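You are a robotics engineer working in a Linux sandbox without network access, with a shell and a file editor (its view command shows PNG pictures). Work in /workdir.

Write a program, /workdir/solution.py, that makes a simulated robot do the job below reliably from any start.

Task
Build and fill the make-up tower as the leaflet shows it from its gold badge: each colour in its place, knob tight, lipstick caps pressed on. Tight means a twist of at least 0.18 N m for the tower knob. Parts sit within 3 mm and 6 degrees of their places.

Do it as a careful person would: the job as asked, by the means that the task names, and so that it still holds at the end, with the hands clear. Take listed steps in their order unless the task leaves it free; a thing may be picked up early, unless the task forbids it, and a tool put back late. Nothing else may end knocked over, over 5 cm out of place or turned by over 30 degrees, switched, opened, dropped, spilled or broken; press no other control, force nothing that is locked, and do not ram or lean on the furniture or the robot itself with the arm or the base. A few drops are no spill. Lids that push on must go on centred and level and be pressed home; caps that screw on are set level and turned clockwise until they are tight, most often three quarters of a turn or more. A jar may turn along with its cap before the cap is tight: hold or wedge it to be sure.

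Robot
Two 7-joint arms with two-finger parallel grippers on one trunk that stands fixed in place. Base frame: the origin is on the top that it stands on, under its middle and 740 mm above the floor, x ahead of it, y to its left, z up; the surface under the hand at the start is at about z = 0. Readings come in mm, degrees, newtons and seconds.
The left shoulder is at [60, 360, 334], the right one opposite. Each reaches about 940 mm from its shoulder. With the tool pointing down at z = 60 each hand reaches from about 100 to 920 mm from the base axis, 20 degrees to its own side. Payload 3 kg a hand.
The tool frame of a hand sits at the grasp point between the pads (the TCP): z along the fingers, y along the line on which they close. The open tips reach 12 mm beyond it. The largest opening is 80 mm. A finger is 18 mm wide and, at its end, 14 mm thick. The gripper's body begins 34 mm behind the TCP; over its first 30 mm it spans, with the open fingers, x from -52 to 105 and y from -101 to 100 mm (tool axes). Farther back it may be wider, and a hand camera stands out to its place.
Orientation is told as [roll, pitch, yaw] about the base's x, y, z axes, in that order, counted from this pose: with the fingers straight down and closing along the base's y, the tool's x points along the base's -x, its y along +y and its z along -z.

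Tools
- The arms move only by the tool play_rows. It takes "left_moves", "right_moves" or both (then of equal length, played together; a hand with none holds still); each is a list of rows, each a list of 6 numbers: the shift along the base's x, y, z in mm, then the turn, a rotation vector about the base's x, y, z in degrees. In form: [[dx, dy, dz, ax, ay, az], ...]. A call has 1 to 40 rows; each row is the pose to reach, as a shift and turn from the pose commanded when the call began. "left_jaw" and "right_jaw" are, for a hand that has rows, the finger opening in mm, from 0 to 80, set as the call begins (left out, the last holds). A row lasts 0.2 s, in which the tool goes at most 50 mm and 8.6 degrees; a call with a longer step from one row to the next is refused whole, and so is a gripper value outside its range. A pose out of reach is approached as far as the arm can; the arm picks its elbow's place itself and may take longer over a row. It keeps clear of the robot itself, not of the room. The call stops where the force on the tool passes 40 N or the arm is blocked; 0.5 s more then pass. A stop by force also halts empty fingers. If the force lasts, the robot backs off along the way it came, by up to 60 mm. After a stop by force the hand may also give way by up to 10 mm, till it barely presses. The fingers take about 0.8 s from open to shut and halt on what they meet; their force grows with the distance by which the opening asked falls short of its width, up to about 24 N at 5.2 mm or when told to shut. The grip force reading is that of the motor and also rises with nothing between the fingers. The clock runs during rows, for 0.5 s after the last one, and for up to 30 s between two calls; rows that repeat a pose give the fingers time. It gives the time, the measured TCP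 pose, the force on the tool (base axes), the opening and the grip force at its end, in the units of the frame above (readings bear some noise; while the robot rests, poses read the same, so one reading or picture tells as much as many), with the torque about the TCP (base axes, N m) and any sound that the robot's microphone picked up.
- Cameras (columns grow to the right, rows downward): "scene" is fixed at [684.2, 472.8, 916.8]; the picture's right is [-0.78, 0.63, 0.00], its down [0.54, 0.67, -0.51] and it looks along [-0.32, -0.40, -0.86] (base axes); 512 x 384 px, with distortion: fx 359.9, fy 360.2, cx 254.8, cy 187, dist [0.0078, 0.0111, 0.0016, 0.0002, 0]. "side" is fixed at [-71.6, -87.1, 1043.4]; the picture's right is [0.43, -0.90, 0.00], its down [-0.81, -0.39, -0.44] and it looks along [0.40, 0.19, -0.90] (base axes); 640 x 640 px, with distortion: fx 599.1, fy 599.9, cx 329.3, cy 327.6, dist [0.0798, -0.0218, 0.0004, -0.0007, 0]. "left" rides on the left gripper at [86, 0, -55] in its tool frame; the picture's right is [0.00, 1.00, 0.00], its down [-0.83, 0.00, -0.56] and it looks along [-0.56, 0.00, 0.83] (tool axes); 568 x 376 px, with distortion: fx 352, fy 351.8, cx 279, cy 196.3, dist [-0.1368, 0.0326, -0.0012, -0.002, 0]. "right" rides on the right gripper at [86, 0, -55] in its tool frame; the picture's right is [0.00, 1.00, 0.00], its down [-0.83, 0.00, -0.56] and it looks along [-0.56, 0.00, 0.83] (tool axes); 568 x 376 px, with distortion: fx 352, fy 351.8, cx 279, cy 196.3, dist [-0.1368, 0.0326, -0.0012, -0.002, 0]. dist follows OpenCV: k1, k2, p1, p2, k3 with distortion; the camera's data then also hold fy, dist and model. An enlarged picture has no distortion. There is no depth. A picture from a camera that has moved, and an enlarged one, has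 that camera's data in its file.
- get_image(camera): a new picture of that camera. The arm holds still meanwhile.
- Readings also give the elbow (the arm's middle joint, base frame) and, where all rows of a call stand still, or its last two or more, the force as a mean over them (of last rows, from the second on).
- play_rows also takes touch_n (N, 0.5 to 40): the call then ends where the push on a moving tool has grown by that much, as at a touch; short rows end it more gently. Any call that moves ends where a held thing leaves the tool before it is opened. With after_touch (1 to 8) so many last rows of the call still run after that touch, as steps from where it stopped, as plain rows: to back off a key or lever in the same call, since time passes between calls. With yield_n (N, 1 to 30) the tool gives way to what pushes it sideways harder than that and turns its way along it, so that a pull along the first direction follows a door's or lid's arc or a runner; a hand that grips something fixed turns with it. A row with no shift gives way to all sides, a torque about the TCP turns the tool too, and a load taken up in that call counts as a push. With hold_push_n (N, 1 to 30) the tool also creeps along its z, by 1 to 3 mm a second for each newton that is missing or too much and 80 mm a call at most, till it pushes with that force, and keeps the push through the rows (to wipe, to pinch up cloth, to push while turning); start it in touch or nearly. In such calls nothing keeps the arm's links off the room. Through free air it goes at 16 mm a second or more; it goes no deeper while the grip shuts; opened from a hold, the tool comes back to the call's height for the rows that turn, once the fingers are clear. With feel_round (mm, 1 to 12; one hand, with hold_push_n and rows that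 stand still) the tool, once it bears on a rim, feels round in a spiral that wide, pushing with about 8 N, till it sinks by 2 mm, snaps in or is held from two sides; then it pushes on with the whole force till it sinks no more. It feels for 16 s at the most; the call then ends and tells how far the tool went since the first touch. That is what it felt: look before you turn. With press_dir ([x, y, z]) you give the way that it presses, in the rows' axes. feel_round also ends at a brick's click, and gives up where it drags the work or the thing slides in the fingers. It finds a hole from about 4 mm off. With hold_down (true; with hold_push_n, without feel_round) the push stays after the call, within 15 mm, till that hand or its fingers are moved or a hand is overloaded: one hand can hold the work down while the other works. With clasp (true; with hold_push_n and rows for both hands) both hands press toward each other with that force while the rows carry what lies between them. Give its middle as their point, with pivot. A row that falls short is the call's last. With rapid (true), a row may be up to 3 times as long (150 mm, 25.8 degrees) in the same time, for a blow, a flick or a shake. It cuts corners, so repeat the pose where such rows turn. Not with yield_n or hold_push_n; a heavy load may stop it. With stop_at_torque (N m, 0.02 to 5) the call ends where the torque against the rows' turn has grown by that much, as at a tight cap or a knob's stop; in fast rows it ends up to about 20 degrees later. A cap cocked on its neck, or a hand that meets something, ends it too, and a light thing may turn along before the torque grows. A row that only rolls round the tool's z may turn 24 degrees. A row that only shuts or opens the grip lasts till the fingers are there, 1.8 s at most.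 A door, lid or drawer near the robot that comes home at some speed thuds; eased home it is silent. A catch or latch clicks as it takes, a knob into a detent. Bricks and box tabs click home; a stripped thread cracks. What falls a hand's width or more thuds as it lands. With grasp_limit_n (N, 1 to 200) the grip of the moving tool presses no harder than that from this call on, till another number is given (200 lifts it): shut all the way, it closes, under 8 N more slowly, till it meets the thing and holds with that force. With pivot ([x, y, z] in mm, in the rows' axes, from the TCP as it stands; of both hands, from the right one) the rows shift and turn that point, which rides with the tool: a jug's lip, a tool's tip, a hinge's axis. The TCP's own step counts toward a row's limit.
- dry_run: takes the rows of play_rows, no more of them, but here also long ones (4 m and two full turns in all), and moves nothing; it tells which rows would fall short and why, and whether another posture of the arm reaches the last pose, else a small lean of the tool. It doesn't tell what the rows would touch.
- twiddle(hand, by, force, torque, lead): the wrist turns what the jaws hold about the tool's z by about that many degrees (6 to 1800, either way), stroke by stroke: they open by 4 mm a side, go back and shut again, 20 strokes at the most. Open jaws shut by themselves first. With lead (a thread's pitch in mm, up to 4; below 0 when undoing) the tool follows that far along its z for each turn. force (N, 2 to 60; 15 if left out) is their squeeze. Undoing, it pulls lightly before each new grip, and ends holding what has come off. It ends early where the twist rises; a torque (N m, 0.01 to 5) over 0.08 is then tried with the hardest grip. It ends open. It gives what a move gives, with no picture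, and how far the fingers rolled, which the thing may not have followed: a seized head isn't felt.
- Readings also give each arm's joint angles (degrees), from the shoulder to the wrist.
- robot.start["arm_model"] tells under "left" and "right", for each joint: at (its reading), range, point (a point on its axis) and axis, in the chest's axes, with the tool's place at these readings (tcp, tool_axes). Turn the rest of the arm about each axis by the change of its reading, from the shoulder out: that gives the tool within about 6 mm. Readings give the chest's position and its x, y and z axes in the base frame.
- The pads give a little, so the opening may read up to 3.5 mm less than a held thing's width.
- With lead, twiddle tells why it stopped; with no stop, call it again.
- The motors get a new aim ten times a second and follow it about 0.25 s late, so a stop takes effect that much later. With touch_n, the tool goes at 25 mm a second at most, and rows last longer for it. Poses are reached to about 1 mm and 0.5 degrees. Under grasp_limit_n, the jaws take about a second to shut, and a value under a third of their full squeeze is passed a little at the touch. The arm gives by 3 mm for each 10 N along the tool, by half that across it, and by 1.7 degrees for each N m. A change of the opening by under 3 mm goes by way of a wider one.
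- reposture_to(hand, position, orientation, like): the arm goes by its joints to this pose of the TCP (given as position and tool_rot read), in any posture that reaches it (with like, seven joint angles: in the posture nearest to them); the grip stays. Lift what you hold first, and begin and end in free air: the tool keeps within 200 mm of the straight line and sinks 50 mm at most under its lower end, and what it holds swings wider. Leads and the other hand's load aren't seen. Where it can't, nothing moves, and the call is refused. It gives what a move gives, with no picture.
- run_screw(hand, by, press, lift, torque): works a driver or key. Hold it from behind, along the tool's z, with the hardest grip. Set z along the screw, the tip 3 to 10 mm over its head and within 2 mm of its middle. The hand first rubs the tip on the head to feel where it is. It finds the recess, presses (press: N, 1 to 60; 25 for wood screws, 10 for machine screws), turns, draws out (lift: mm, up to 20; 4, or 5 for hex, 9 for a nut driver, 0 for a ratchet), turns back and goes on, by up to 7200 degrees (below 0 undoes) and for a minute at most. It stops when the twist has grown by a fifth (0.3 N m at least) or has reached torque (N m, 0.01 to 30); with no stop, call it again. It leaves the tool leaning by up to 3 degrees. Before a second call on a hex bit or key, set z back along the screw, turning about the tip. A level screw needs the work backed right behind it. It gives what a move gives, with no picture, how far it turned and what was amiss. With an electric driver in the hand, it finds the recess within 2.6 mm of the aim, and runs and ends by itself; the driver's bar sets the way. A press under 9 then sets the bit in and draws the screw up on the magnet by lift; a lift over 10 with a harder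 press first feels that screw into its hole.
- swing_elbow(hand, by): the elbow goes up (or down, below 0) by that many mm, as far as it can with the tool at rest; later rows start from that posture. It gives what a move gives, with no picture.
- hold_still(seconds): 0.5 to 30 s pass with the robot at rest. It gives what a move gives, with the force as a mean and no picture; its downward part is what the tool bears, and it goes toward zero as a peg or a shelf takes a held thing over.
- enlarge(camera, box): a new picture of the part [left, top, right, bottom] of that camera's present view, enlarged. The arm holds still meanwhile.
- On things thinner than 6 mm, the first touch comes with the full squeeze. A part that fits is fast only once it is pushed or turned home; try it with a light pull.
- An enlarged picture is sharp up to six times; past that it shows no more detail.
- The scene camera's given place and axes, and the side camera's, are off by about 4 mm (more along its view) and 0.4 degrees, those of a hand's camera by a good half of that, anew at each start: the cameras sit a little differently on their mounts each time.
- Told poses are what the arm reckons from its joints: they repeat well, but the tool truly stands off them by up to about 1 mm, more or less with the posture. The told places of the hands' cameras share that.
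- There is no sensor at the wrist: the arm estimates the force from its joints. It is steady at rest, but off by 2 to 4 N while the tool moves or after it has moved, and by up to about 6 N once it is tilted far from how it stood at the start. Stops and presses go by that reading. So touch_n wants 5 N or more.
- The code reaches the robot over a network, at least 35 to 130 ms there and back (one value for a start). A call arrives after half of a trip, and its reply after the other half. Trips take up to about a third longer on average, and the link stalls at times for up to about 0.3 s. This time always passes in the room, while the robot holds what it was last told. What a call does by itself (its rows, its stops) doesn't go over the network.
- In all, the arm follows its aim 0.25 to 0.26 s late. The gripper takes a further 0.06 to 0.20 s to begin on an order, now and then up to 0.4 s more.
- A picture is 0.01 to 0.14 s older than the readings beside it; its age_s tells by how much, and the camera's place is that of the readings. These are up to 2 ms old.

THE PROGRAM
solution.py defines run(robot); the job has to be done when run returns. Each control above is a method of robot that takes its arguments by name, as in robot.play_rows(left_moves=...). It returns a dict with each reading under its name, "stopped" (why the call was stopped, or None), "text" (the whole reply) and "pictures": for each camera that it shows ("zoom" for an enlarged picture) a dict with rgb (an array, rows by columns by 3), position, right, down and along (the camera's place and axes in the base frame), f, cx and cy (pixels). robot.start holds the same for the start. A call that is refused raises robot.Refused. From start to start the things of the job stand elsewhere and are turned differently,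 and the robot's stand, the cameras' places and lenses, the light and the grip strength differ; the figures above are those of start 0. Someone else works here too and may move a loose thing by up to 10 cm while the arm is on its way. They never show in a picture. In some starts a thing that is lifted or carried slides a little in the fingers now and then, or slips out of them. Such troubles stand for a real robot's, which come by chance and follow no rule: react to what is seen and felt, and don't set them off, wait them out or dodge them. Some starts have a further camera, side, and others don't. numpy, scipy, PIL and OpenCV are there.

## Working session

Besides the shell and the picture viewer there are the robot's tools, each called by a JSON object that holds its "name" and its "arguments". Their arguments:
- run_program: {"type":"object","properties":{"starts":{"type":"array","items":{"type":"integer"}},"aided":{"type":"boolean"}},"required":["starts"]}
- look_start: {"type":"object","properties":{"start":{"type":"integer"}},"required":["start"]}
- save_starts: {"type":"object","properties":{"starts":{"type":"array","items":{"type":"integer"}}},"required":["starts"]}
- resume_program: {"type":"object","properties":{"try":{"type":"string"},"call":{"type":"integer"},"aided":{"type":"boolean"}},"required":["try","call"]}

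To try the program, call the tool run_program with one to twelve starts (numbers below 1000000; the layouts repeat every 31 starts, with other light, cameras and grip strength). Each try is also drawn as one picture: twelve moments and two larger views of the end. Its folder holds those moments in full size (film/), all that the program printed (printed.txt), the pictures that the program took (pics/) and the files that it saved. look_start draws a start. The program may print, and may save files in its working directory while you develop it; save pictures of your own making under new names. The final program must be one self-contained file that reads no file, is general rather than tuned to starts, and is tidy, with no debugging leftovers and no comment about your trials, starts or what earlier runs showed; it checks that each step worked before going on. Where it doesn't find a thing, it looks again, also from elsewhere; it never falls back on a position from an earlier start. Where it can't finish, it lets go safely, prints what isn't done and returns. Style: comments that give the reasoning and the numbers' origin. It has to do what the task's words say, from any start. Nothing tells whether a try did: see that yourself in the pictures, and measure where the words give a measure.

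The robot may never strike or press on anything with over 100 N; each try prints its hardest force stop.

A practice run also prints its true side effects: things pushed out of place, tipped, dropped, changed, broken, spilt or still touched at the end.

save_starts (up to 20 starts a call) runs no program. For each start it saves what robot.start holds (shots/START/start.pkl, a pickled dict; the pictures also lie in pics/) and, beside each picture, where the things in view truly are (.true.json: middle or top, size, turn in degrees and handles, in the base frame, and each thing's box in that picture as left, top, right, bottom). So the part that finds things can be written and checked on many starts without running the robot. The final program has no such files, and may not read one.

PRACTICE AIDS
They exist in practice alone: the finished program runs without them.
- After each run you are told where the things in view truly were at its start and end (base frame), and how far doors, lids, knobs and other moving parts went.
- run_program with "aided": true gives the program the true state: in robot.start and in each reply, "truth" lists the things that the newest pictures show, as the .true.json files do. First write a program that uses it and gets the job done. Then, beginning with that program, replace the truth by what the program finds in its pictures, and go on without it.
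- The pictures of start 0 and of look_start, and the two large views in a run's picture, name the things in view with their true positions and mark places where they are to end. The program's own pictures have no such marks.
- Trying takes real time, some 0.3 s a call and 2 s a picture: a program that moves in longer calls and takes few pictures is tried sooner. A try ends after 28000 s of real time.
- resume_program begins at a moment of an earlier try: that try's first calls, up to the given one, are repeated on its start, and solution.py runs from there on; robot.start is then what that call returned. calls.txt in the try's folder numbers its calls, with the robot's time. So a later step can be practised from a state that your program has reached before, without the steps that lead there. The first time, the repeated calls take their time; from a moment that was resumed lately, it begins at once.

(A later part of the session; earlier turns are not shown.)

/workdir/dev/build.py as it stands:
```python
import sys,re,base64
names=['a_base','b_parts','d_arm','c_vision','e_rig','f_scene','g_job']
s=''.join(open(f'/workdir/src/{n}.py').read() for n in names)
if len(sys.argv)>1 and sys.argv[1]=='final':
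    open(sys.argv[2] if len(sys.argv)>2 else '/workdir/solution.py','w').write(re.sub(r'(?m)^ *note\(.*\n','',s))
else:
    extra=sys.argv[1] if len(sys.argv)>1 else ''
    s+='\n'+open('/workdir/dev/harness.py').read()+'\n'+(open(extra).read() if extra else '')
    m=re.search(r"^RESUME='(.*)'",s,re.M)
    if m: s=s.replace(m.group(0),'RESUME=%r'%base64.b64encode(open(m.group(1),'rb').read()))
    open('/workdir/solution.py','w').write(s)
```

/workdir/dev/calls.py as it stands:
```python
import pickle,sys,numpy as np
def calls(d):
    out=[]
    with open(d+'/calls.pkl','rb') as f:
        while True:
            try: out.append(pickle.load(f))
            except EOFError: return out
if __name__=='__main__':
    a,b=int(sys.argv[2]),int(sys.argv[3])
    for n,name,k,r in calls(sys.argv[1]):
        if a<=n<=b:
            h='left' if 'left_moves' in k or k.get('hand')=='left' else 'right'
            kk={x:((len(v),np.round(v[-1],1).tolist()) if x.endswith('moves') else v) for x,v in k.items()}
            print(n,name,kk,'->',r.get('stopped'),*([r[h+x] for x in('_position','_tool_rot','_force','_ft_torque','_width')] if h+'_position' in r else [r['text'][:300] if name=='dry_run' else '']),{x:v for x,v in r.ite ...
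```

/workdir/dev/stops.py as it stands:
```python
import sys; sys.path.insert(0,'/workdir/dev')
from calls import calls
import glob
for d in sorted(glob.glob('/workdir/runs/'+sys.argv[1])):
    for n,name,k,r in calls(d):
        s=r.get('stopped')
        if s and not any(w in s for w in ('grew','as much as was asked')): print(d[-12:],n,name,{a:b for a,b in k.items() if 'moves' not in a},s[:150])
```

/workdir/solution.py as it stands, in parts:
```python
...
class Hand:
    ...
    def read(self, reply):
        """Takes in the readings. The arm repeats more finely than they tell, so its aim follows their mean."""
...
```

{"name": "run_program", "arguments": {"starts": [94,95,96,99,102,103,104,106,107,108,109,110]}}

```text
start 94: the program ran to its end; ended at 907 s after 541 calls; force stops 0; side effects: none; picture: runs/034_start94/film.png
truly, at the start (base frame, mm): make-up tower base middle [350.0, 0.0, 45.0], turned -90.0 degrees; divider fin middle [158.0, 170.0, 32.0], turned -100.0 degrees; blue night cream pot middle [224.0, -56.0, 17.0], turned -101.0 degrees; red lipstick middle [453.0, -189.0, 32.0], turned -50.0 degrees; divider fin middle [191.0, 164.0, 32.0], turned -100.0 degrees; green clay mask pot middle [374.0, 445.0, 17.0], turned 105.0 degrees; pink lipstick middle [404.0, -330.0, 32.0], turned -176.0 degrees; divider fin middle [225.0, 158.0, 32.0], turned -100.0 degrees; yellow lip butter pot middle [308.0, 312.0, 17.0], turned -83.0 degrees; purple lipstick middle [215.0, -130.0, 32.0], turned 76.0 degrees; divider fin middle [258.0, 152.0, 32.0], turned -100.0 degrees; black eye gel pot middle [477.0, 349.0, 17.0], turned -138.0 degrees; orange lipstick middle [474.0, -280.0, 32.0], turned -17.0 degrees; lipstick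 tray middle [478.0, 206.0, 11.0], turned -91.0 degrees; gold lipstick cap middle [534.0, 40.0, 19.0], turned -117.0 degrees; gold lipstick cap middle [198.0, -360.0, 19.0], turned 40.0 degrees
truly, at the end (base frame, mm): make-up tower base middle [351.0, 0.0, 45.0], turned -90.0 degrees; divider fin middle [350.0, 49.0, 42.0], turned 90.0 degrees; blue night cream pot middle [314.0, 37.0, 31.0], turned -42.0 degrees; red lipstick middle [312.0, 1.0, 108.0], turned -51.0 degrees; divider fin middle [399.0, 1.0, 42.0], turned 180.0 degrees; green clay mask pot middle [388.0, -37.0, 31.0], turned 44.0 degrees; pink lipstick middle [391.0, 0.0, 108.0], turned -176.0 degrees; divider fin middle [350.0, -48.0, 42.0], turned -91.0 degrees; yellow lip butter pot middle [388.0, 38.0, 31.0], turned 67.0 degrees; purple lipstick middle [351.0, -40.0, 108.0], turned 121.0 degrees; divider fin middle [303.0, 1.0, 42.0], turned 180.0 degrees; black eye gel pot middle [313.0, -36.0, 31.0], turned 85.0 degrees; orange lipstick middle [351.0, 41.0, 108.0], turned 42.0 degrees; lipstick tray middle [351.0, 1.0, 81.0], turned -90.0 degrees; gold lipstick cap middle [351.0, -40.0, 129.0], turned -118.0 degrees; gold lipstick cap middle [312.0, 1.0, 129.0], turned 161.0 degrees

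start 95: the program ran to its end; ended at 1130 s after 636 calls; force stops 0; side effects: none; picture: runs/034_start95/film.png
truly, at the start (base frame, mm): make-up tower base middle [243.0, 39.0, 45.0], turned 90.0 degrees; divider fin middle [154.0, 191.0, 32.0], turned -84.0 degrees; blue night cream pot middle [326.0, 300.0, 17.0], turned -146.0 degrees; red lipstick middle [470.0, -47.0, 32.0], turned 38.0 degrees; divider fin middle [187.0, 194.0, 32.0], turned -84.0 degrees; green clay mask pot middle [238.0, 351.0, 17.0], turned -21.0 degrees; pink lipstick middle [123.0, -227.0, 32.0], turned -88.0 degrees; divider fin middle [221.0, 198.0, 32.0], turned -84.0 degrees; yellow lip butter pot middle [36.0, 206.0, 17.0], turned 108.0 degrees; purple lipstick middle [366.0, -38.0, 32.0], turned -17.0 degrees; divider fin middle [255.0, 202.0, 32.0], turned -84.0 degrees; black eye gel pot middle [328.0, 196.0, 17.0], turned 159.0 degrees; orange lipstick middle [223.0, -94.0, 32.0], turned 65.0 degrees; lipstick tray middle [442.0, 58.0, 11.0], turned -88.0 degrees; gold lipstick cap middle [285.0, -226.0, 19.0], turned 111.0 degrees; gold lipstick cap middle [499.0, -288.0, 19.0], turned -84.0 degrees
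truly, at the end (base frame, mm): make-up tower base middle [273.0, 49.0, 45.0], turned -40.0 degrees; divider fin middle [237.0, 80.0, 42.0], turned 140.0 degrees; blue night cream pot middle [219.0, 45.0, 31.0], turned 157.0 degrees; red lipstick middle [246.0, 18.0, 108.0], turned 41.0 degrees; divider fin middle [304.0, 84.0, 42.0], turned -130.0 degrees; green clay mask pot middle [326.0, 52.0, 31.0], turned 41.0 degrees; pink lipstick middle [299.0, 79.0, 108.0], turned -175.0 degrees; divider fin middle [309.0, 17.0, 42.0], turned 139.0 degrees; yellow lip butter pot middle [269.0, 100.0, 31.0], turned -5.0 degrees; purple lipstick middle [302.0, 22.0, 108.0], turned -14.0 degrees; divider fin middle [242.0, 13.0, 42.0], turned 50.0 degrees; black eye gel pot middle [276.0, -3.0, 31.0], turned 58.0 degrees; orange lipstick middle [243.0, 74.0, 108.0], turned 127.0 degrees; lipstick tray middle [272.0, 49.0, 81.0], turned -131.0 degrees; gold lipstick cap middle [299.0, 79.0, 129.0], turned 84.0 degrees; gold lipstick cap middle [302.0, 22.0, 129.0], turned -82.0 degrees

start 96: the program ran to its end; ended at 1220 s after 686 calls; force stops 0; side effects: none; picture: runs/034_start96/film.png
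truly, at the start (base frame, mm): make-up tower base middle [250.0, 230.0, 45.0], turned 87.0 degrees; divider fin middle [246.0, 384.0, 32.0], turned -81.0 degrees; blue night cream pot middle [501.0, 495.0, 17.0], turned -120.0 degrees; red lipstick middle [458.0, 131.0, 32.0], turned 159.0 degrees; divider fin middle [280.0, 390.0, 32.0], turned -81.0 degrees; green clay mask pot middle [158.0, 469.0, 17.0], turned -13.0 degrees; pink lipstick middle [494.0, 51.0, 32.0], turned -4.0 degrees; divider fin middle [313.0, 395.0, 32.0], turned -81.0 degrees; yellow lip butter pot middle [383.0, 492.0, 17.0], turned 116.0 degrees; purple lipstick middle [413.0, -13.0, 32.0], turned 124.0 degrees; divider fin middle [347.0, 401.0, 32.0], turned -81.0 degrees; black eye gel pot middle [352.0, 669.0, 17.0], turned 60.0 degrees; orange lipstick middle [466.0, -84.0, 32.0], turned -62.0 degrees; lipstick tray middle [572.0, 371.0, 11.0], turned -79.0 degrees; gold lipstick cap middle [139.0, -1.0, 19.0], turned 126.0 degrees; gold lipstick cap middle [522.0, -44.0, 19.0], turned -56.0 degrees
truly, at the end (base frame, mm): make-up tower base middle [358.0, 215.0, 45.0], turned -2.0 degrees; divider fin middle [310.0, 216.0, 42.0], turned 178.0 degrees; blue night cream pot middle [319.0, 178.0, 31.0], turned 88.0 degrees; red lipstick middle [356.0, 175.0, 108.0], turned 83.0 degrees; divider fin middle [405.0, 213.0, 42.0], turned -2.0 degrees; green clay mask pot middle [397.0, 252.0, 31.0], turned -17.0 degrees; pink lipstick middle [359.0, 254.0, 108.0], turned 39.0 degrees; divider fin middle [360.0, 264.0, 42.0], turned 88.0 degrees; yellow lip butter pot middle [322.0, 253.0, 31.0], turned -127.0 degrees; purple lipstick middle [397.0, 213.0, 108.0], turned 121.0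 degrees; divider fin middle [357.0, 165.0, 42.0], turned -92.0 degrees; black eye gel pot middle [394.0, 177.0, 31.0], turned -32.0 degrees; orange lipstick middle [317.0, 215.0, 108.0], turned -64.0 degrees; lipstick tray middle [358.0, 214.0, 81.0], turned -2.0 degrees; gold lipstick cap middle [356.0, 175.0, 129.0], turned -117.0 degrees; gold lipstick cap middle [397.0, 213.0, 129.0], turned -56.0 degrees

start 99: the program ran to its end; ended at 1057 s after 598 calls; force stops 0; side effects: none; picture: runs/034_start99/film.png
truly, at the start (base frame, mm): make-up tower base middle [174.0, 37.0, 45.0], turned -3.0 degrees; divider fin middle [277.0, 263.0, 32.0], turned -113.0 degrees; blue night cream pot middle [467.0, 288.0, 17.0], turned -44.0 degrees; red lipstick middle [409.0, -173.0, 32.0], turned -20.0 degrees; divider fin middle [309.0, 250.0, 32.0], turned -113.0 degrees; green clay mask pot middle [188.0, 238.0, 17.0], turned -172.0 degrees; pink lipstick middle [365.0, 146.0, 32.0], turned -125.0 degrees; divider fin middle [340.0, 237.0, 32.0], turned -113.0 degrees; yellow lip butter pot middle [493.0, 116.0, 17.0], turned -106.0 degrees; purple lipstick middle [364.0, -55.0, 32.0], turned 165.0 degrees; divider fin middle [371.0, 223.0, 32.0], turned -113.0 degrees; black eye gel pot middle [497.0, 186.0, 17.0], turned -171.0 degrees; orange lipstick middle [548.0, -88.0, 32.0], turned -41.0 degrees; lipstick tray middle [269.0, 388.0, 11.0], turned 81.0 degrees; gold lipstick cap middle [567.0, 88.0, 19.0], turned 109.0 degrees; gold lipstick cap middle [499.0, -19.0, 19.0], turned -170.0 degrees
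truly, at the end (base frame, mm): make-up tower base middle [263.0, 17.0, 45.0], turned -1.0 degrees; divider fin middle [263.0, 65.0, 42.0], turned -91.0 degrees; blue night cream pot middle [224.0, -20.0, 31.0], turned -165.0 degrees; red lipstick middle [261.0, -24.0, 108.0], turned -67.0 degrees; divider fin middle [216.0, 17.0, 42.0], turned -1.0 degrees; green clay mask pot middle [300.0, 54.0, 31.0], turned -144.0 degrees; pink lipstick middle [263.0, 57.0, 108.0], turned -81.0 degrees; divider fin middle [311.0, 16.0, 42.0], turned 179.0 degrees; yellow lip butter pot middle [226.0, 55.0, 31.0], turned -42.0 degrees; purple lipstick middle [304.0, 16.0, 108.0], turned 43.0 degrees; divider fin middle [262.0, -30.0, 42.0], turned 90.0 degrees; black eye gel pot middle [299.0, -21.0, 31.0], turned -172.0 degrees; orange lipstick middle [222.0, 18.0, 108.0], turned -42.0 degrees; lipstick tray middle [263.0, 17.0, 81.0], turned 89.0 degrees; gold lipstick cap middle [304.0, 16.0, 129.0], turned 106.0 degrees; gold lipstick cap middle [263.0, 57.0, 129.0], turned -171.0 degrees

start 102: the program ran to its end; ended at 1049 s after 600 calls; force stops 0; side effects: none; picture: runs/034_start102/film.png
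truly, at the start (base frame, mm): make-up tower base middle [379.0, -186.0, 45.0], turned 118.0 degrees; divider fin middle [290.0, -4.0, 32.0], turned -83.0 degrees; blue night cream pot middle [326.0, 223.0, 17.0], turned -74.0 degrees; red lipstick middle [228.0, -264.0, 32.0], turned -138.0 degrees; divider fin middle [324.0, 0.0, 32.0], turned -83.0 degrees; green clay mask pot middle [143.0, 94.0, 17.0], turned -21.0 degrees; pink lipstick middle [562.0, -376.0, 32.0], turned -90.0 degrees; divider fin middle [358.0, 4.0, 32.0], turned -83.0 degrees; yellow lip butter pot middle [421.0, 104.0, 17.0], turned -56.0 degrees; purple lipstick middle [161.0, -458.0, 32.0], turned 115.0 degrees; divider fin middle [391.0, 9.0, 32.0], turned -83.0 degrees; black eye gel pot middle [221.0, 298.0, 17.0], turned 100.0 degrees; orange lipstick middle [421.0, -409.0, 32.0], turned -123.0 degrees; lipstick tray middle [157.0, -137.0, 11.0], turned 171.0 degrees; gold lipstick cap middle [532.0, -254.0, 19.0], turned 179.0 degrees; gold lipstick cap middle [375.0, -407.0, 19.0], turned 117.0 degrees
truly, at the end (base frame, mm): make-up tower base middle [379.0, -188.0, 45.0], turned 118.0 degrees; divider fin middle [421.0, -166.0, 42.0], turned 28.0 degrees; blue night cream pot middle [430.0, -204.0, 31.0], turned -93.0 degrees; red lipstick middle [414.0, -170.0, 108.0], turned -51.0 degrees; divider fin middle [357.0, -146.0, 42.0], turned 118.0 degrees; green clay mask pot middle [329.0, -172.0, 31.0], turned -175.0 degrees; pink lipstick middle [343.0, -207.0, 108.0], turned -93.0 degrees; divider fin middle [337.0, -210.0, 42.0], turned -152.0 degrees; yellow lip butter pot middle [363.0, -239.0, 31.0], turned 167.0 degrees; purple lipstick middle [360.0, -153.0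, 108.0], turned 171.0 degrees; divider fin middle [401.0, -230.0, 42.0], turned -62.0 degrees; black eye gel pot middle [396.0, -138.0, 31.0], turned -142.0 degrees; orange lipstick middle [397.0, -224.0, 108.0], turned -140.0 degrees; lipstick tray middle [379.0, -188.0, 81.0], turned -63.0 degrees; gold lipstick cap middle [360.0, -153.0, 129.0], turned 175.0 degrees; gold lipstick cap middle [414.0, -170.0, 129.0], turned 144.0 degrees

start 103: the program ran to its end; ended at 968 s after 566 calls; force stops 0; side effects: none; picture: runs/034_start103/film.png
truly, at the start (base frame, mm): make-up tower base middle [364.0, -18.0, 45.0], turned -84.0 degrees; divider fin middle [225.0, 128.0, 32.0], turned -90.0 degrees; blue night cream pot middle [278.0, 225.0, 17.0], turned -115.0 degrees; red lipstick middle [312.0, -278.0, 32.0], turned -70.0 degrees; divider fin middle [259.0, 128.0, 32.0], turned -90.0 degrees; green clay mask pot middle [222.0, -21.0, 17.0], turned 162.0 degrees; pink lipstick middle [137.0, -226.0, 32.0], turned -29.0 degrees; divider fin middle [293.0, 128.0, 32.0], turned -90.0 degrees; yellow lip butter pot middle [502.0, -5.0, 17.0], turned 98.0 degrees; purple lipstick middle [349.0, -153.0, 32.0], turned -77.0 degrees; divider fin middle [327.0, 129.0, 32.0], turned -90.0 degrees; black eye gel pot middle [413.0, 395.0, 17.0], turned 1.0 degrees; orange lipstick middle [178.0, -120.0, 32.0], turned 86.0 degrees; lipstick tray middle [506.0, 224.0, 11.0], turned -176.0 degrees; gold lipstick cap middle [239.0, -84.0, 19.0], turned 178.0 degrees; gold lipstick cap middle [200.0, -455.0, 19.0], turned -12.0 degrees
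truly, at the end (base frame, mm): make-up tower base middle [363.0, -18.0, 45.0], turned -79.0 degrees; divider fin middle [317.0, -27.0, 42.0], turned -170.0 degrees; blue night cream pot middle [320.0, 12.0, 31.0], turned 29.0 degrees; red lipstick middle [324.0, -25.0, 108.0], turned -46.0 degrees; divider fin middle [372.0, -66.0, 42.0], turned -80.0 degrees; green clay mask pot middle [408.0, -49.0, 31.0], turned -128.0 degrees; pink lipstick middle [402.0, -11.0, 108.0], turned -94.0 degrees; divider fin middle [411.0, -10.0, 42.0], turned -169.0 degrees; yellow lip butter pot middle [394.0, 25.0, 31.0], turned 138.0 degrees; purple lipstick middle [370.0, -58.0, 108.0], turned -52.0 degrees; divider fin middle [355.0, 29.0, 42.0], turned -79.0 degrees; black eye gel pot middle [333.0, -62.0, 31.0], turned -125.0 degrees; orange lipstick middle [355.0, 21.0, 108.0], turned 51.0 degrees; lipstick tray middle [363.0, -18.0, 81.0], turned -169.0 degrees; gold lipstick cap middle [370.0, -58.0, 129.0], turned 173.0 degrees; gold lipstick cap middle [324.0, -25.0, 129.0], turned 147.0 degrees

start 104: the program ran to its end; ended at 1045 s after 627 calls; force stops 0; side effects: none; picture: runs/034_start104/film.png
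truly, at the start (base frame, mm): make-up tower base middle [278.0, -8.0, 45.0], turned 11.0 degrees; divider fin middle [273.0, 215.0, 32.0], turned -99.0 degrees; blue night cream pot middle [365.0, 486.0, 17.0], turned -99.0 degrees; red lipstick middle [189.0, -267.0, 32.0], turned 77.0 degrees; divider fin middle [307.0, 209.0, 32.0], turned -99.0 degrees; green clay mask pot middle [169.0, 263.0, 17.0], turned -63.0 degrees; pink lipstick middle [457.0, -146.0, 32.0], turned 99.0 degrees; divider fin middle [340.0, 204.0, 32.0], turned -99.0 degrees; yellow lip butter pot middle [397.0, 335.0, 17.0], turned -167.0 degrees; purple lipstick middle [331.0, -191.0, 32.0], turned -41.0 degrees; divider fin middle [374.0, 198.0, 32.0], turned -99.0 degrees; black eye gel pot middle [449.0, 58.0, 17.0], turned -120.0 degrees; orange lipstick middle [307.0, -294.0, 32.0], turned -83.0 degrees; lipstick tray middle [533.0, 335.0, 11.0], turned -86.0 degrees; gold lipstick cap middle [379.0, -192.0, 19.0], turned -169.0 degrees; gold lipstick cap middle [369.0, -307.0, 19.0], turned -84.0 degrees
truly, at the end (base frame, mm): make-up tower base middle [278.0, -9.0, 45.0], turned 10.0 degrees; divider fin middle [231.0, -18.0, 42.0], turned -170.0 degrees; blue night cream pot middle [248.0, -53.0, 31.0], turned 121.0 degrees; red lipstick middle [286.0, -50.0, 108.0], turned 87.0 degrees; divider fin middle [269.0, 38.0, 42.0], turned -80.0 degrees; green clay mask pot middle [309.0, 36.0, 31.0], turned -9.0 degrees; pink lipstick middle [271.0, 30.0, 108.0], turned 63.0 degrees; divider fin middle [327.0, -1.0, 42.0], turned -170.0 degrees; yellow lip butter pot middle [235.0, 21.0, 31.0], turned 9.0 degrees; purple lipstick middle [318.0, -3.0, 108.0], turned -16.0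 degrees; divider fin middle [288.0, -57.0, 42.0], turned -80.0 degrees; black eye gel pot middle [322.0, -40.0, 31.0], turned -125.0 degrees; orange lipstick middle [239.0, -17.0, 108.0], turned -73.0 degrees; lipstick tray middle [279.0, -10.0, 81.0], turned -80.0 degrees; gold lipstick cap middle [318.0, -3.0, 129.0], turned -174.0 degrees; gold lipstick cap middle [286.0, -50.0, 129.0], turned -73.0 degrees

start 106: the program ran to its end; ended at 1159 s after 695 calls; force stops 0; side effects: none; picture: runs/034_start106/film.png
truly, at the start (base frame, mm): make-up tower base middle [143.0, -167.0, 45.0], turned 7.0 degrees; divider fin middle [128.0, -18.0, 32.0], turned -88.0 degrees; blue night cream pot middle [189.0, 222.0, 17.0], turned 171.0 degrees; red lipstick middle [316.0, -422.0, 32.0], turned 128.0 degrees; divider fin middle [162.0, -17.0, 32.0], turned -88.0 degrees; green clay mask pot middle [309.0, 269.0, 17.0], turned -132.0 degrees; pink lipstick middle [428.0, -248.0, 32.0], turned -156.0 degrees; divider fin middle [196.0, -16.0, 32.0], turned -88.0 degrees; yellow lip butter pot middle [254.0, 344.0, 17.0], turned -109.0 degrees; purple lipstick middle [373.0, -305.0, 32.0], turned 125.0 degrees; divider fin middle [230.0, -15.0, 32.0], turned -88.0 degrees; black eye gel pot middle [442.0, -66.0, 17.0], turned 126.0 degrees; orange lipstick middle [343.0, -356.0, 32.0], turned -111.0 degrees; lipstick tray middle [425.0, 105.0, 11.0], turned -145.0 degrees; gold lipstick cap middle [501.0, -241.0, 19.0], turned -81.0 degrees; gold lipstick cap middle [332.0, -250.0, 19.0], turned -164.0 degrees
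truly, at the end (base frame, mm): make-up tower base middle [253.0, -157.0, 45.0], turned 143.0 degrees; divider fin middle [291.0, -186.0, 42.0], turned 142.0 degrees; blue night cream pot middle [306.0, -150.0, 31.0], turned 178.0 degrees; red lipstick middle [276.0, -126.0, 108.0], turned -180.0 degrees; divider fin middle [224.0, -196.0, 42.0], turned -128.0 degrees; green clay mask pot middle [199.0, -165.0, 31.0], turned 86.0 degrees; pink lipstick middle [229.0, -189.0, 108.0], turned 92.0 degrees; divider fin middle [214.0, -129.0, 42.0], turned 143.0 degrees; yellow lip butter pot middle [260.0, -210.0, 31.0], turned -145.0 degrees; purple lipstick middle [220.0, -134.0, 108.0], turned 72.0 degrees; divider fin middle [282.0, -118.0, 42.0], turned 53.0 degrees; black eye gel pot middle [245.0, -105.0, 31.0], turned -106.0 degrees; orange lipstick middle [286.0, -183.0, 108.0], turned -103.0 degrees; lipstick tray middle [253.0, -158.0, 81.0], turned -127.0 degrees; gold lipstick cap middle [220.0, -134.0, 129.0], turned -88.0 degrees; gold lipstick cap middle [229.0, -189.0, 129.0], turned -67.0 degrees

start 107: the program ran to its end; ended at 953 s after 567 calls; force stops 0; side effects: none; picture: runs/034_start107/film.png
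truly, at the start (base frame, mm): make-up tower base middle [396.0, 17.0, 45.0], turned -175.0 degrees; divider fin middle [269.0, 212.0, 32.0], turned -79.0 degrees; blue night cream pot middle [153.0, 94.0, 17.0], turned -7.0 degrees; red lipstick middle [179.0, -265.0, 32.0], turned 84.0 degrees; divider fin middle [303.0, 218.0, 32.0], turned -79.0 degrees; green clay mask pot middle [195.0, 370.0, 17.0], turned -104.0 degrees; pink lipstick middle [501.0, -133.0, 32.0], turned -2.0 degrees; divider fin middle [336.0, 225.0, 32.0], turned -79.0 degrees; yellow lip butter pot middle [124.0, 189.0, 17.0], turned -80.0 degrees; purple lipstick middle [466.0, -189.0, 32.0], turned -60.0 degrees; divider fin middle [369.0, 232.0, 32.0], turned -79.0 degrees; black eye gel pot middle [430.0, 338.0, 17.0], turned -75.0 degrees; orange lipstick middle [388.0, -175.0, 32.0], turned -11.0 degrees; lipstick tray middle [567.0, 239.0, 11.0], turned 37.0 degrees; gold lipstick cap middle [286.0, -108.0, 19.0], turned 58.0 degrees; gold lipstick cap middle [438.0, -268.0, 19.0], turned -133.0 degrees
truly, at the end (base frame, mm): make-up tower base middle [397.0, 16.0, 45.0], turned -173.0 degrees; divider fin middle [351.0, 10.0, 42.0], turned -174.0 degrees; blue night cream pot middle [430.0, 57.0, 31.0], turned 43.0 degrees; red lipstick middle [392.0, 56.0, 108.0], turned 90.0 degrees; divider fin middle [392.0, 64.0, 42.0], turned -83.0 degrees; green clay mask pot middle [364.0, -26.0, 31.0], turned 127.0 degrees; pink lipstick middle [402.0, -24.0, 108.0], turned -40.0 degrees; divider fin middle [403.0, -31.0, 42.0], turned -83.0 degrees; yellow lip butter pot middle [439.0, -16.0, 31.0], turned -73.0 degrees; purple lipstick middle [357.0, 11.0, 108.0], turned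 -54.0 degrees; divider fin middle [445.0, 21.0, 42.0], turned -174.0 degrees; black eye gel pot middle [356.0, 49.0, 31.0], turned 111.0 degrees; orange lipstick middle [437.0, 21.0, 108.0], turned -19.0 degrees; lipstick tray middle [398.0, 16.0, 81.0], turned 7.0 degrees; gold lipstick cap middle [402.0, -24.0, 129.0], turned 34.0 degrees; gold lipstick cap middle [392.0, 56.0, 129.0], turned -128.0 degrees

start 108: the program ran to its end; ended at 1052 s after 601 calls; force stops 0; side effects: none; picture: runs/034_start108/film.png
truly, at the start (base frame, mm): make-up tower base middle [300.0, 150.0, 45.0], turned -90.0 degrees; divider fin middle [212.0, 378.0, 32.0], turned -88.0 degrees; blue night cream pot middle [479.0, 450.0, 17.0], turned 12.0 degrees; red lipstick middle [347.0, -130.0, 32.0], turned 158.0 degrees; divider fin middle [246.0, 380.0, 32.0], turned -88.0 degrees; green clay mask pot middle [230.0, 281.0, 17.0], turned -21.0 degrees; pink lipstick middle [343.0, -68.0, 32.0], turned 119.0 degrees; divider fin middle [280.0, 381.0, 32.0], turned -88.0 degrees; yellow lip butter pot middle [482.0, 136.0, 17.0], turned -24.0 degrees; purple lipstick middle [150.0, 162.0, 32.0], turned -48.0 degrees; divider fin middle [314.0, 382.0, 32.0], turned -88.0 degrees; black eye gel pot middle [410.0, 428.0, 17.0], turned -154.0 degrees; orange lipstick middle [140.0, -235.0, 32.0], turned 115.0 degrees; lipstick tray middle [478.0, 264.0, 11.0], turned -15.0 degrees; gold lipstick cap middle [481.0, 8.0, 19.0], turned -65.0 degrees; gold lipstick cap middle [127.0, 103.0, 19.0], turned 139.0 degrees
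truly, at the end (base frame, mm): make-up tower base middle [370.0, 62.0, 45.0], turned -90.0 degrees; divider fin middle [370.0, 112.0, 42.0], turned 91.0 degrees; blue night cream pot middle [333.0, 100.0, 31.0], turned 132.0 degrees; red lipstick middle [329.0, 62.0, 108.0], turned 158.0 degrees; divider fin middle [418.0, 63.0, 42.0], turned -179.0 degrees; green clay mask pot middle [409.0, 24.0, 31.0], turned -21.0 degrees; pink lipstick middle [409.0, 63.0, 108.0], turned 74.0 degrees; divider fin middle [371.0, 15.0, 42.0], turned 90.0 degrees; yellow lip butter pot middle [407.0, 100.0, 31.0], turned 6.0 degrees; purple lipstick middle [370.0, 23.0, 108.0], turned 163.0 degrees; divider fin middle [323.0, 62.0, 42.0], turned -179.0 degrees; black eye gel pot middle [333.0, 24.0, 31.0], turned 56.0 degrees; orange lipstick middle [368.0, 103.0, 108.0], turned 12.0 degrees; lipstick tray middle [370.0, 63.0, 81.0], turned 1.0 degrees; gold lipstick cap middle [368.0, 103.0, 129.0], turned 159.0 degrees; gold lipstick cap middle [409.0, 63.0, 129.0], turned 48.0 degrees

start 109: the program ran to its end; ended at 924 s after 552 calls; force stops 0; side effects: none; picture: runs/034_start109/film.png
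truly, at the start (base frame, mm): make-up tower base middle [375.0, -5.0, 45.0], turned -89.0 degrees; divider fin middle [203.0, 246.0, 32.0], turned -124.0 degrees; blue night cream pot middle [155.0, -2.0, 17.0], turned -144.0 degrees; red lipstick middle [385.0, -292.0, 32.0], turned -66.0 degrees; divider fin middle [232.0, 228.0, 32.0], turned -124.0 degrees; green clay mask pot middle [183.0, 113.0, 17.0], turned 83.0 degrees; pink lipstick middle [213.0, -64.0, 32.0], turned 8.0 degrees; divider fin middle [260.0, 209.0, 32.0], turned -124.0 degrees; yellow lip butter pot middle [535.0, -14.0, 17.0], turned -70.0 degrees; purple lipstick middle [101.0, -102.0, 32.0], turned 177.0 degrees; divider fin middle [288.0, 190.0, 32.0], turned -124.0 degrees; black eye gel pot middle [432.0, 176.0, 17.0], turned 71.0 degrees; orange lipstick middle [334.0, -276.0, 32.0], turned 169.0 degrees; lipstick tray middle [516.0, 294.0, 11.0], turned 30.0 degrees; gold lipstick cap middle [427.0, -250.0, 19.0], turned 109.0 degrees; gold lipstick cap middle [488.0, -202.0, 19.0], turned 14.0 degrees
truly, at the end (base frame, mm): make-up tower base middle [375.0, -6.0, 45.0], turned -90.0 degrees; divider fin middle [374.0, 42.0, 42.0], turned -90.0 degrees; blue night cream pot middle [337.0, 31.0, 31.0], turned -68.0 degrees; red lipstick middle [334.0, -7.0, 108.0], turned -65.0 degrees; divider fin middle [422.0, -5.0, 42.0], turned -180.0 degrees; green clay mask pot middle [412.0, -43.0, 31.0], turned 23.0 degrees; pink lipstick middle [415.0, -6.0, 108.0], turned 8.0 degrees; divider fin middle [375.0, -53.0, 42.0], turned -90.0 degrees; yellow lip butter pot middle [413.0, 32.0, 31.0], turned -39.0 degrees; purple lipstick middle [375.0, -47.0, 108.0], turned 131.0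 degrees; divider fin middle [326.0, -7.0, 42.0], turned -180.0 degrees; black eye gel pot middle [337.0, -44.0, 31.0], turned -49.0 degrees; orange lipstick middle [374.0, 33.0, 108.0], turned 4.0 degrees; lipstick tray middle [375.0, -6.0, 81.0], turned 1.0 degrees; gold lipstick cap middle [374.0, 33.0, 129.0], turned 109.0 degrees; gold lipstick cap middle [375.0, -47.0, 129.0], turned 15.0 degrees

start 110: the program ran to its end; ended at 1069 s after 608 calls; force stops 0; side effects: none; picture: runs/034_start110/film.png
truly, at the start (base frame, mm): make-up tower base middle [202.0, -91.0, 45.0], turned 155.0 degrees; divider fin middle [197.0, 123.0, 32.0], turned -115.0 degrees; blue night cream pot middle [328.0, 214.0, 17.0], turned 121.0 degrees; red lipstick middle [483.0, -251.0, 32.0], turned 44.0 degrees; divider fin middle [227.0, 108.0, 32.0], turned -115.0 degrees; green clay mask pot middle [103.0, 126.0, 17.0], turned -39.0 degrees; pink lipstick middle [349.0, -400.0, 32.0], turned -53.0 degrees; divider fin middle [258.0, 94.0, 32.0], turned -115.0 degrees; yellow lip butter pot middle [408.0, 174.0, 17.0], turned -129.0 degrees; purple lipstick middle [154.0, -472.0, 32.0], turned 54.0 degrees; divider fin middle [289.0, 80.0, 32.0], turned -115.0 degrees; black eye gel pot middle [288.0, 288.0, 17.0], turned -38.0 degrees; orange lipstick middle [439.0, -184.0, 32.0], turned -118.0 degrees; lipstick tray middle [467.0, 42.0, 11.0], turned -53.0 degrees; gold lipstick cap middle [349.0, -195.0, 19.0], turned -44.0 degrees; gold lipstick cap middle [430.0, -239.0, 19.0], turned 70.0 degrees
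truly, at the end (base frame, mm): make-up tower base middle [332.0, -60.0, 45.0], turned 158.0 degrees; divider fin middle [350.0, -16.0, 42.0], turned -111.0 degrees; blue night cream pot middle [381.0, -39.0, 31.0], turned 139.0 degrees; red lipstick middle [347.0, -23.0, 108.0], turned 66.0 degrees; divider fin middle [376.0, -78.0, 42.0], turned 159.0 degrees; green clay mask pot middle [283.0, -80.0, 31.0], turned 178.0 degrees; pink lipstick middle [317.0, -96.0, 108.0], turned -30.0 degrees; divider fin middle [314.0, -105.0, 42.0], turned -112.0 degrees; yellow lip butter pot middle [354.0, -109.0, 31.0], turned -166.0 degrees; purple lipstick middle [295.0, -45.0, 108.0], turned 121.0 degrees; divider fin middle [288.0, -42.0, 42.0], turned 158.0 degrees; black eye gel pot middle [312.0, -11.0, 31.0], turned -177.0 degrees; orange lipstick middle [370.0, -75.0, 108.0], turned 174.0 degrees; lipstick tray middle [332.0, -60.0, 81.0], turned -112.0 degrees; gold lipstick cap middle [295.0, -45.0, 129.0], turned -158.0 degrees; gold lipstick cap middle [317.0, -96.0, 129.0], turned 79.0 degrees
```

```bash
cd /workdir; ls runs | tail -15; for d in runs/034_*; do echo $d $(grep -c DONE $d/notes.txt) $(grep -c -E 'TROUBLE|DROPPED' $d/notes.txt); done; python3 dev/stops.py '034_*' 2>&1 | tail -40; cat /tmp/m_all.txt | tail -40
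```

```text
033_start70
033_start74
033_start81
034_start102
034_start103
034_start104
034_start106
034_start107
034_start108
034_start109
034_start110
034_start94
034_start95
034_start96
034_start99
runs/034_start102 18 1
runs/034_start103 18 0
runs/034_start104 18 1
runs/034_start106 18 1
runs/034_start107 18 0
runs/034_start108 18 4
runs/034_start109 18 4
runs/034_start110 18 2
runs/034_start94 18 1
runs/034_start95 18 5
runs/034_start96 18 12
runs/034_start99 18 3
034_start110 128 play_rows {} stopped in row 10 (right hand): the held thing left the tool; the commanded pose is now the measured one
/034_start95 230 play_rows {} stopped in row 2 (right hand): the held thing left the tool; the commanded pose is now the measured one
0 ok calls 529 sim 665 cpu 80 ['46 dry right [233. 169. 148.] [  59.   17.   19.  141.   35.   -9. -216.]', '48 dry right [233. 169. 148.] [  59.   17.   18.  142.   32.   -9. -213.]', '197 repost']
1 ok calls 509 sim 639 cpu 258 ['81 repost', '130 repost', '196 repost']
2 ok calls 537 sim 669 cpu 154 ['186 repost', '367 repost', '405 repost']
3 ok calls 544 sim 669 cpu 154 ['188 repost', '251 repost', '432 repost']
4 ok calls 533 sim 666 cpu 123 ['343 right short [ 300. -435.   59.] [-82.  -0.  68. 172.  53.  19.  23.]']
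5 ok calls 506 sim 626 cpu 92 ['125 repost', '172 repost', '376 repost']
6 ok calls 523 sim 667 cpu 130 ['167 repost', '230 repost', '413 repost']
7 ok calls 555 sim 696 cpu 126 ['439 dry right [162. -68.  30.] [ 69.  13.  -2. 169. -14.  -2. 126.]', '441 dry right [162. -68.  30.] [ 68.  13.  -2. 169. -16.  -2. 127.]']
8 ok calls 504 sim 616 cpu 64 ['124 repost', '190 repost', '371 repost']
9 ok calls 516 sim 643 cpu 58 []
10 ok calls 518 sim 646 cpu 68 ['209 repost']
11 ok calls 524 sim 650 cpu 67 ['79 repost', '212 repost', '374 repost']
12 ok calls 549 sim 708 cpu 92 []
13 ok calls 535 sim 693 cpu 122 ['243 repost', '446 repost']
14 ok calls 519 sim 634 cpu 79 ['371 repost', '428 repost', '519 repost']
15 ok calls 580 sim 743 cpu 149 ['10 left short [313. 385.  63.] [  -9.   -0.    9.  172.   65.   17. -152.]', '12 left short [313. 381. 129.] [ -75.  -83.   84.  172.   89.   97. -155.]', '14 left short [313. 381. 129.] [ -75.  -83.   84.  172.   89.   97. -155.]']
16 ok calls 503 sim 615 cpu 108 ['60 repost', '211 repost', '503 repost']
17 ok calls 533 sim 668 cpu 94 []
18 ok calls 497 sim 598 cpu 77 ['406 repost', '497 repost']
19 ok calls 550 sim 682 cpu 115 ['23 repost', '63 dry left [193. 291.  46.] [-25.  22.  69. 172. -70.  63.  12.]', '65 dry left [193. 291.  46.] [-25.  23.  69. 172. -70.  64.  12.]']
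20 ok calls 511 sim 619 cpu 60 ['79 repost', '86 left short [201. 486.  57.] [-32.   0.  -5. 172. -19.  37.  -5.]', '94 left short [213. 481.  77.] [ 27. -12. -63. 172. -39.  46.   1.]']
21 ok calls 503 sim 621 cpu 62 ['413 repost']
22 ok calls 498 sim 594 cpu 55 ['209 repost']
23 ok calls 542 sim 685 cpu 61 ['138 dry left [323. 309. 210.] [ 52. -74. -69. 172. -53.  67. 120.]', '233 repost', '415 repost']
24 ok calls 538 sim 678 cpu 78 ['139 repost', '407 repost', '493 repost']
25 ok calls 504 sim 615 cpu 57 ['107 repost', '214 repost', '458 repost']
```

```bash
cd /workdir; for d in runs/034_*; do echo == $d; grep -E 'TROUBLE|DROPPED|twist' $d/notes.txt | cut -c1-220; tail -3 $d/printed.txt | cut -c1-200; done; ls runs/034_start96; ps aux | grep mock | head
```

```text
== runs/034_start102
119 TROUBLE Lost("the black pot isn't where it was")
340 twist 0.07 False
410 twist 0.23 True
== runs/034_start103
352 twist -0.12 False
381 twist 0.43 True
== runs/034_start104
305 twist -0.02 False
376 twist 0.17 True
394 twist 0.19 True
412 twist 0.28 True
538 TROUBLE Lost("the cap isn't where it was")
== runs/034_start106
162 TROUBLE OutOfReach('it leans')
420 twist -0.03 False
458 twist 0.12 False
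496 twist 0.06 False
522 twist 0.21 True
== runs/034_start107
363 twist 0.17 True
381 twist 0.44 True
== runs/034_start108
69 TROUBLE OutOfReach('the right hand has no way there')
71 TROUBLE OutOfReach('the left hand has no way there')
95 TROUBLE OutOfReach('the left hand has no way there')
133 TROUBLE OutOfReach('the left hand has no way there')
422 twist 0.34 True
== runs/034_start109
74 TROUBLE OutOfReach('the right hand has no way there')
99 TROUBLE OutOfReach('the left hand has no way there')
101 TROUBLE OutOfReach('the left hand has no way there')
103 TROUBLE OutOfReach('the left hand has no way there')
378 twist 0.29 True
== runs/034_start110
128 DROPPED black <260.8 235.5 183.6|-15.1 s8.2> stopped in row 10 (right hand): the held thing left the tool; the commanded pose is now the measured one thud
128 TROUBLE Lost("the black pot isn't where it was")
414 twist 0.39 True
== runs/034_start94
367 twist 0.34 True
518 TROUBLE OutOfReach('the left hand has no way there')
== runs/034_start95
160 TROUBLE OutOfReach('the right hand has no way there')
166 TROUBLE Lost("the yellow pot isn't where it was")
195 TROUBLE OutOfReach('the left hand has no way there')
230 DROPPED green <237.8 352.0 83.2|-44.4 s0.3> stopped in row 2 (right hand): the held thing left the tool; the commanded pose is now the measured one None
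230 TROUBLE Lost("the green pot isn't where it was")
446 twist 0.45 True
== runs/034_start96
125 TROUBLE OutOfReach('the right hand has no way there')
127 TROUBLE OutOfReach('the left hand has no way there')
129 TROUBLE OutOfReach('the left hand has no way there')
131 TROUBLE OutOfReach('the left hand has no way there')
133 TROUBLE OutOfReach('the left hand has no way there')
150 TROUBLE OutOfReach('the left hand has no way there')
152 TROUBLE OutOfReach('the left hand has no way there')
153 TROUBLE OutOfReach('the right hand has no way there')
170 TROUBLE OutOfReach('the right hand has no way there')
209 TROUBLE OutOfReach('the left hand has no way there')
210 TROUBLE OutOfReach('the left hand has no way there')
482 twist 0.34 True
568 TROUBLE Lost("the cap isn't where it was")
== runs/034_start99
138 TROUBLE OutOfReach('the left hand has no way there')
139 TROUBLE OutOfReach('the left hand has no way there')
158 TROUBLE Lost("the yellow pot isn't where it was")
311 twist -0.03 False
337 twist 0.08 False
418 twist 0.38 True
calls.pkl
calls.txt
film
film.png
notes.txt
pics
printed.txt
solution.py
state_0027_orient_.pkl
state_0033_install_fin.pkl
state_0053_install_fin.pkl
state_0086_install_fin.pkl
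state_0108_install_fin.pkl
state_0206_install_black.pkl
state_0246_install_yellow.pkl
state_0268_install_green.pkl
state_0307_install_blue.pkl
state_0329_install_tray.pkl
state_0348_install_knob.pkl
state_0369_tighten_knob.pkl
state_0485_install_purple.pkl
state_0505_install_pink.pkl
state_0524_install_orange.pkl
state_0543_install_red.pkl
state_0562_install_cap.pkl
state_0568_lost18.pkl
state_0616_install_cap.pkl
state_0638_install_cap.pkl
state_0660_install_cap.pkl
agent    13065  0.0  0.0   4320  2704 ?        S    10:43   0:00 grep mock
```

```bash
cd /workdir; diff -r src /tmp/src_034 && echo same; python3 dev/build.py final; wc solution.py; python3 -c "import ast;ast.parse(open('solution.py').read())"; grep -n -E 'note\(|open\(|pickle|truth' solution.py | head
```

```text
same
  2014  13954 109699 solution.py
```

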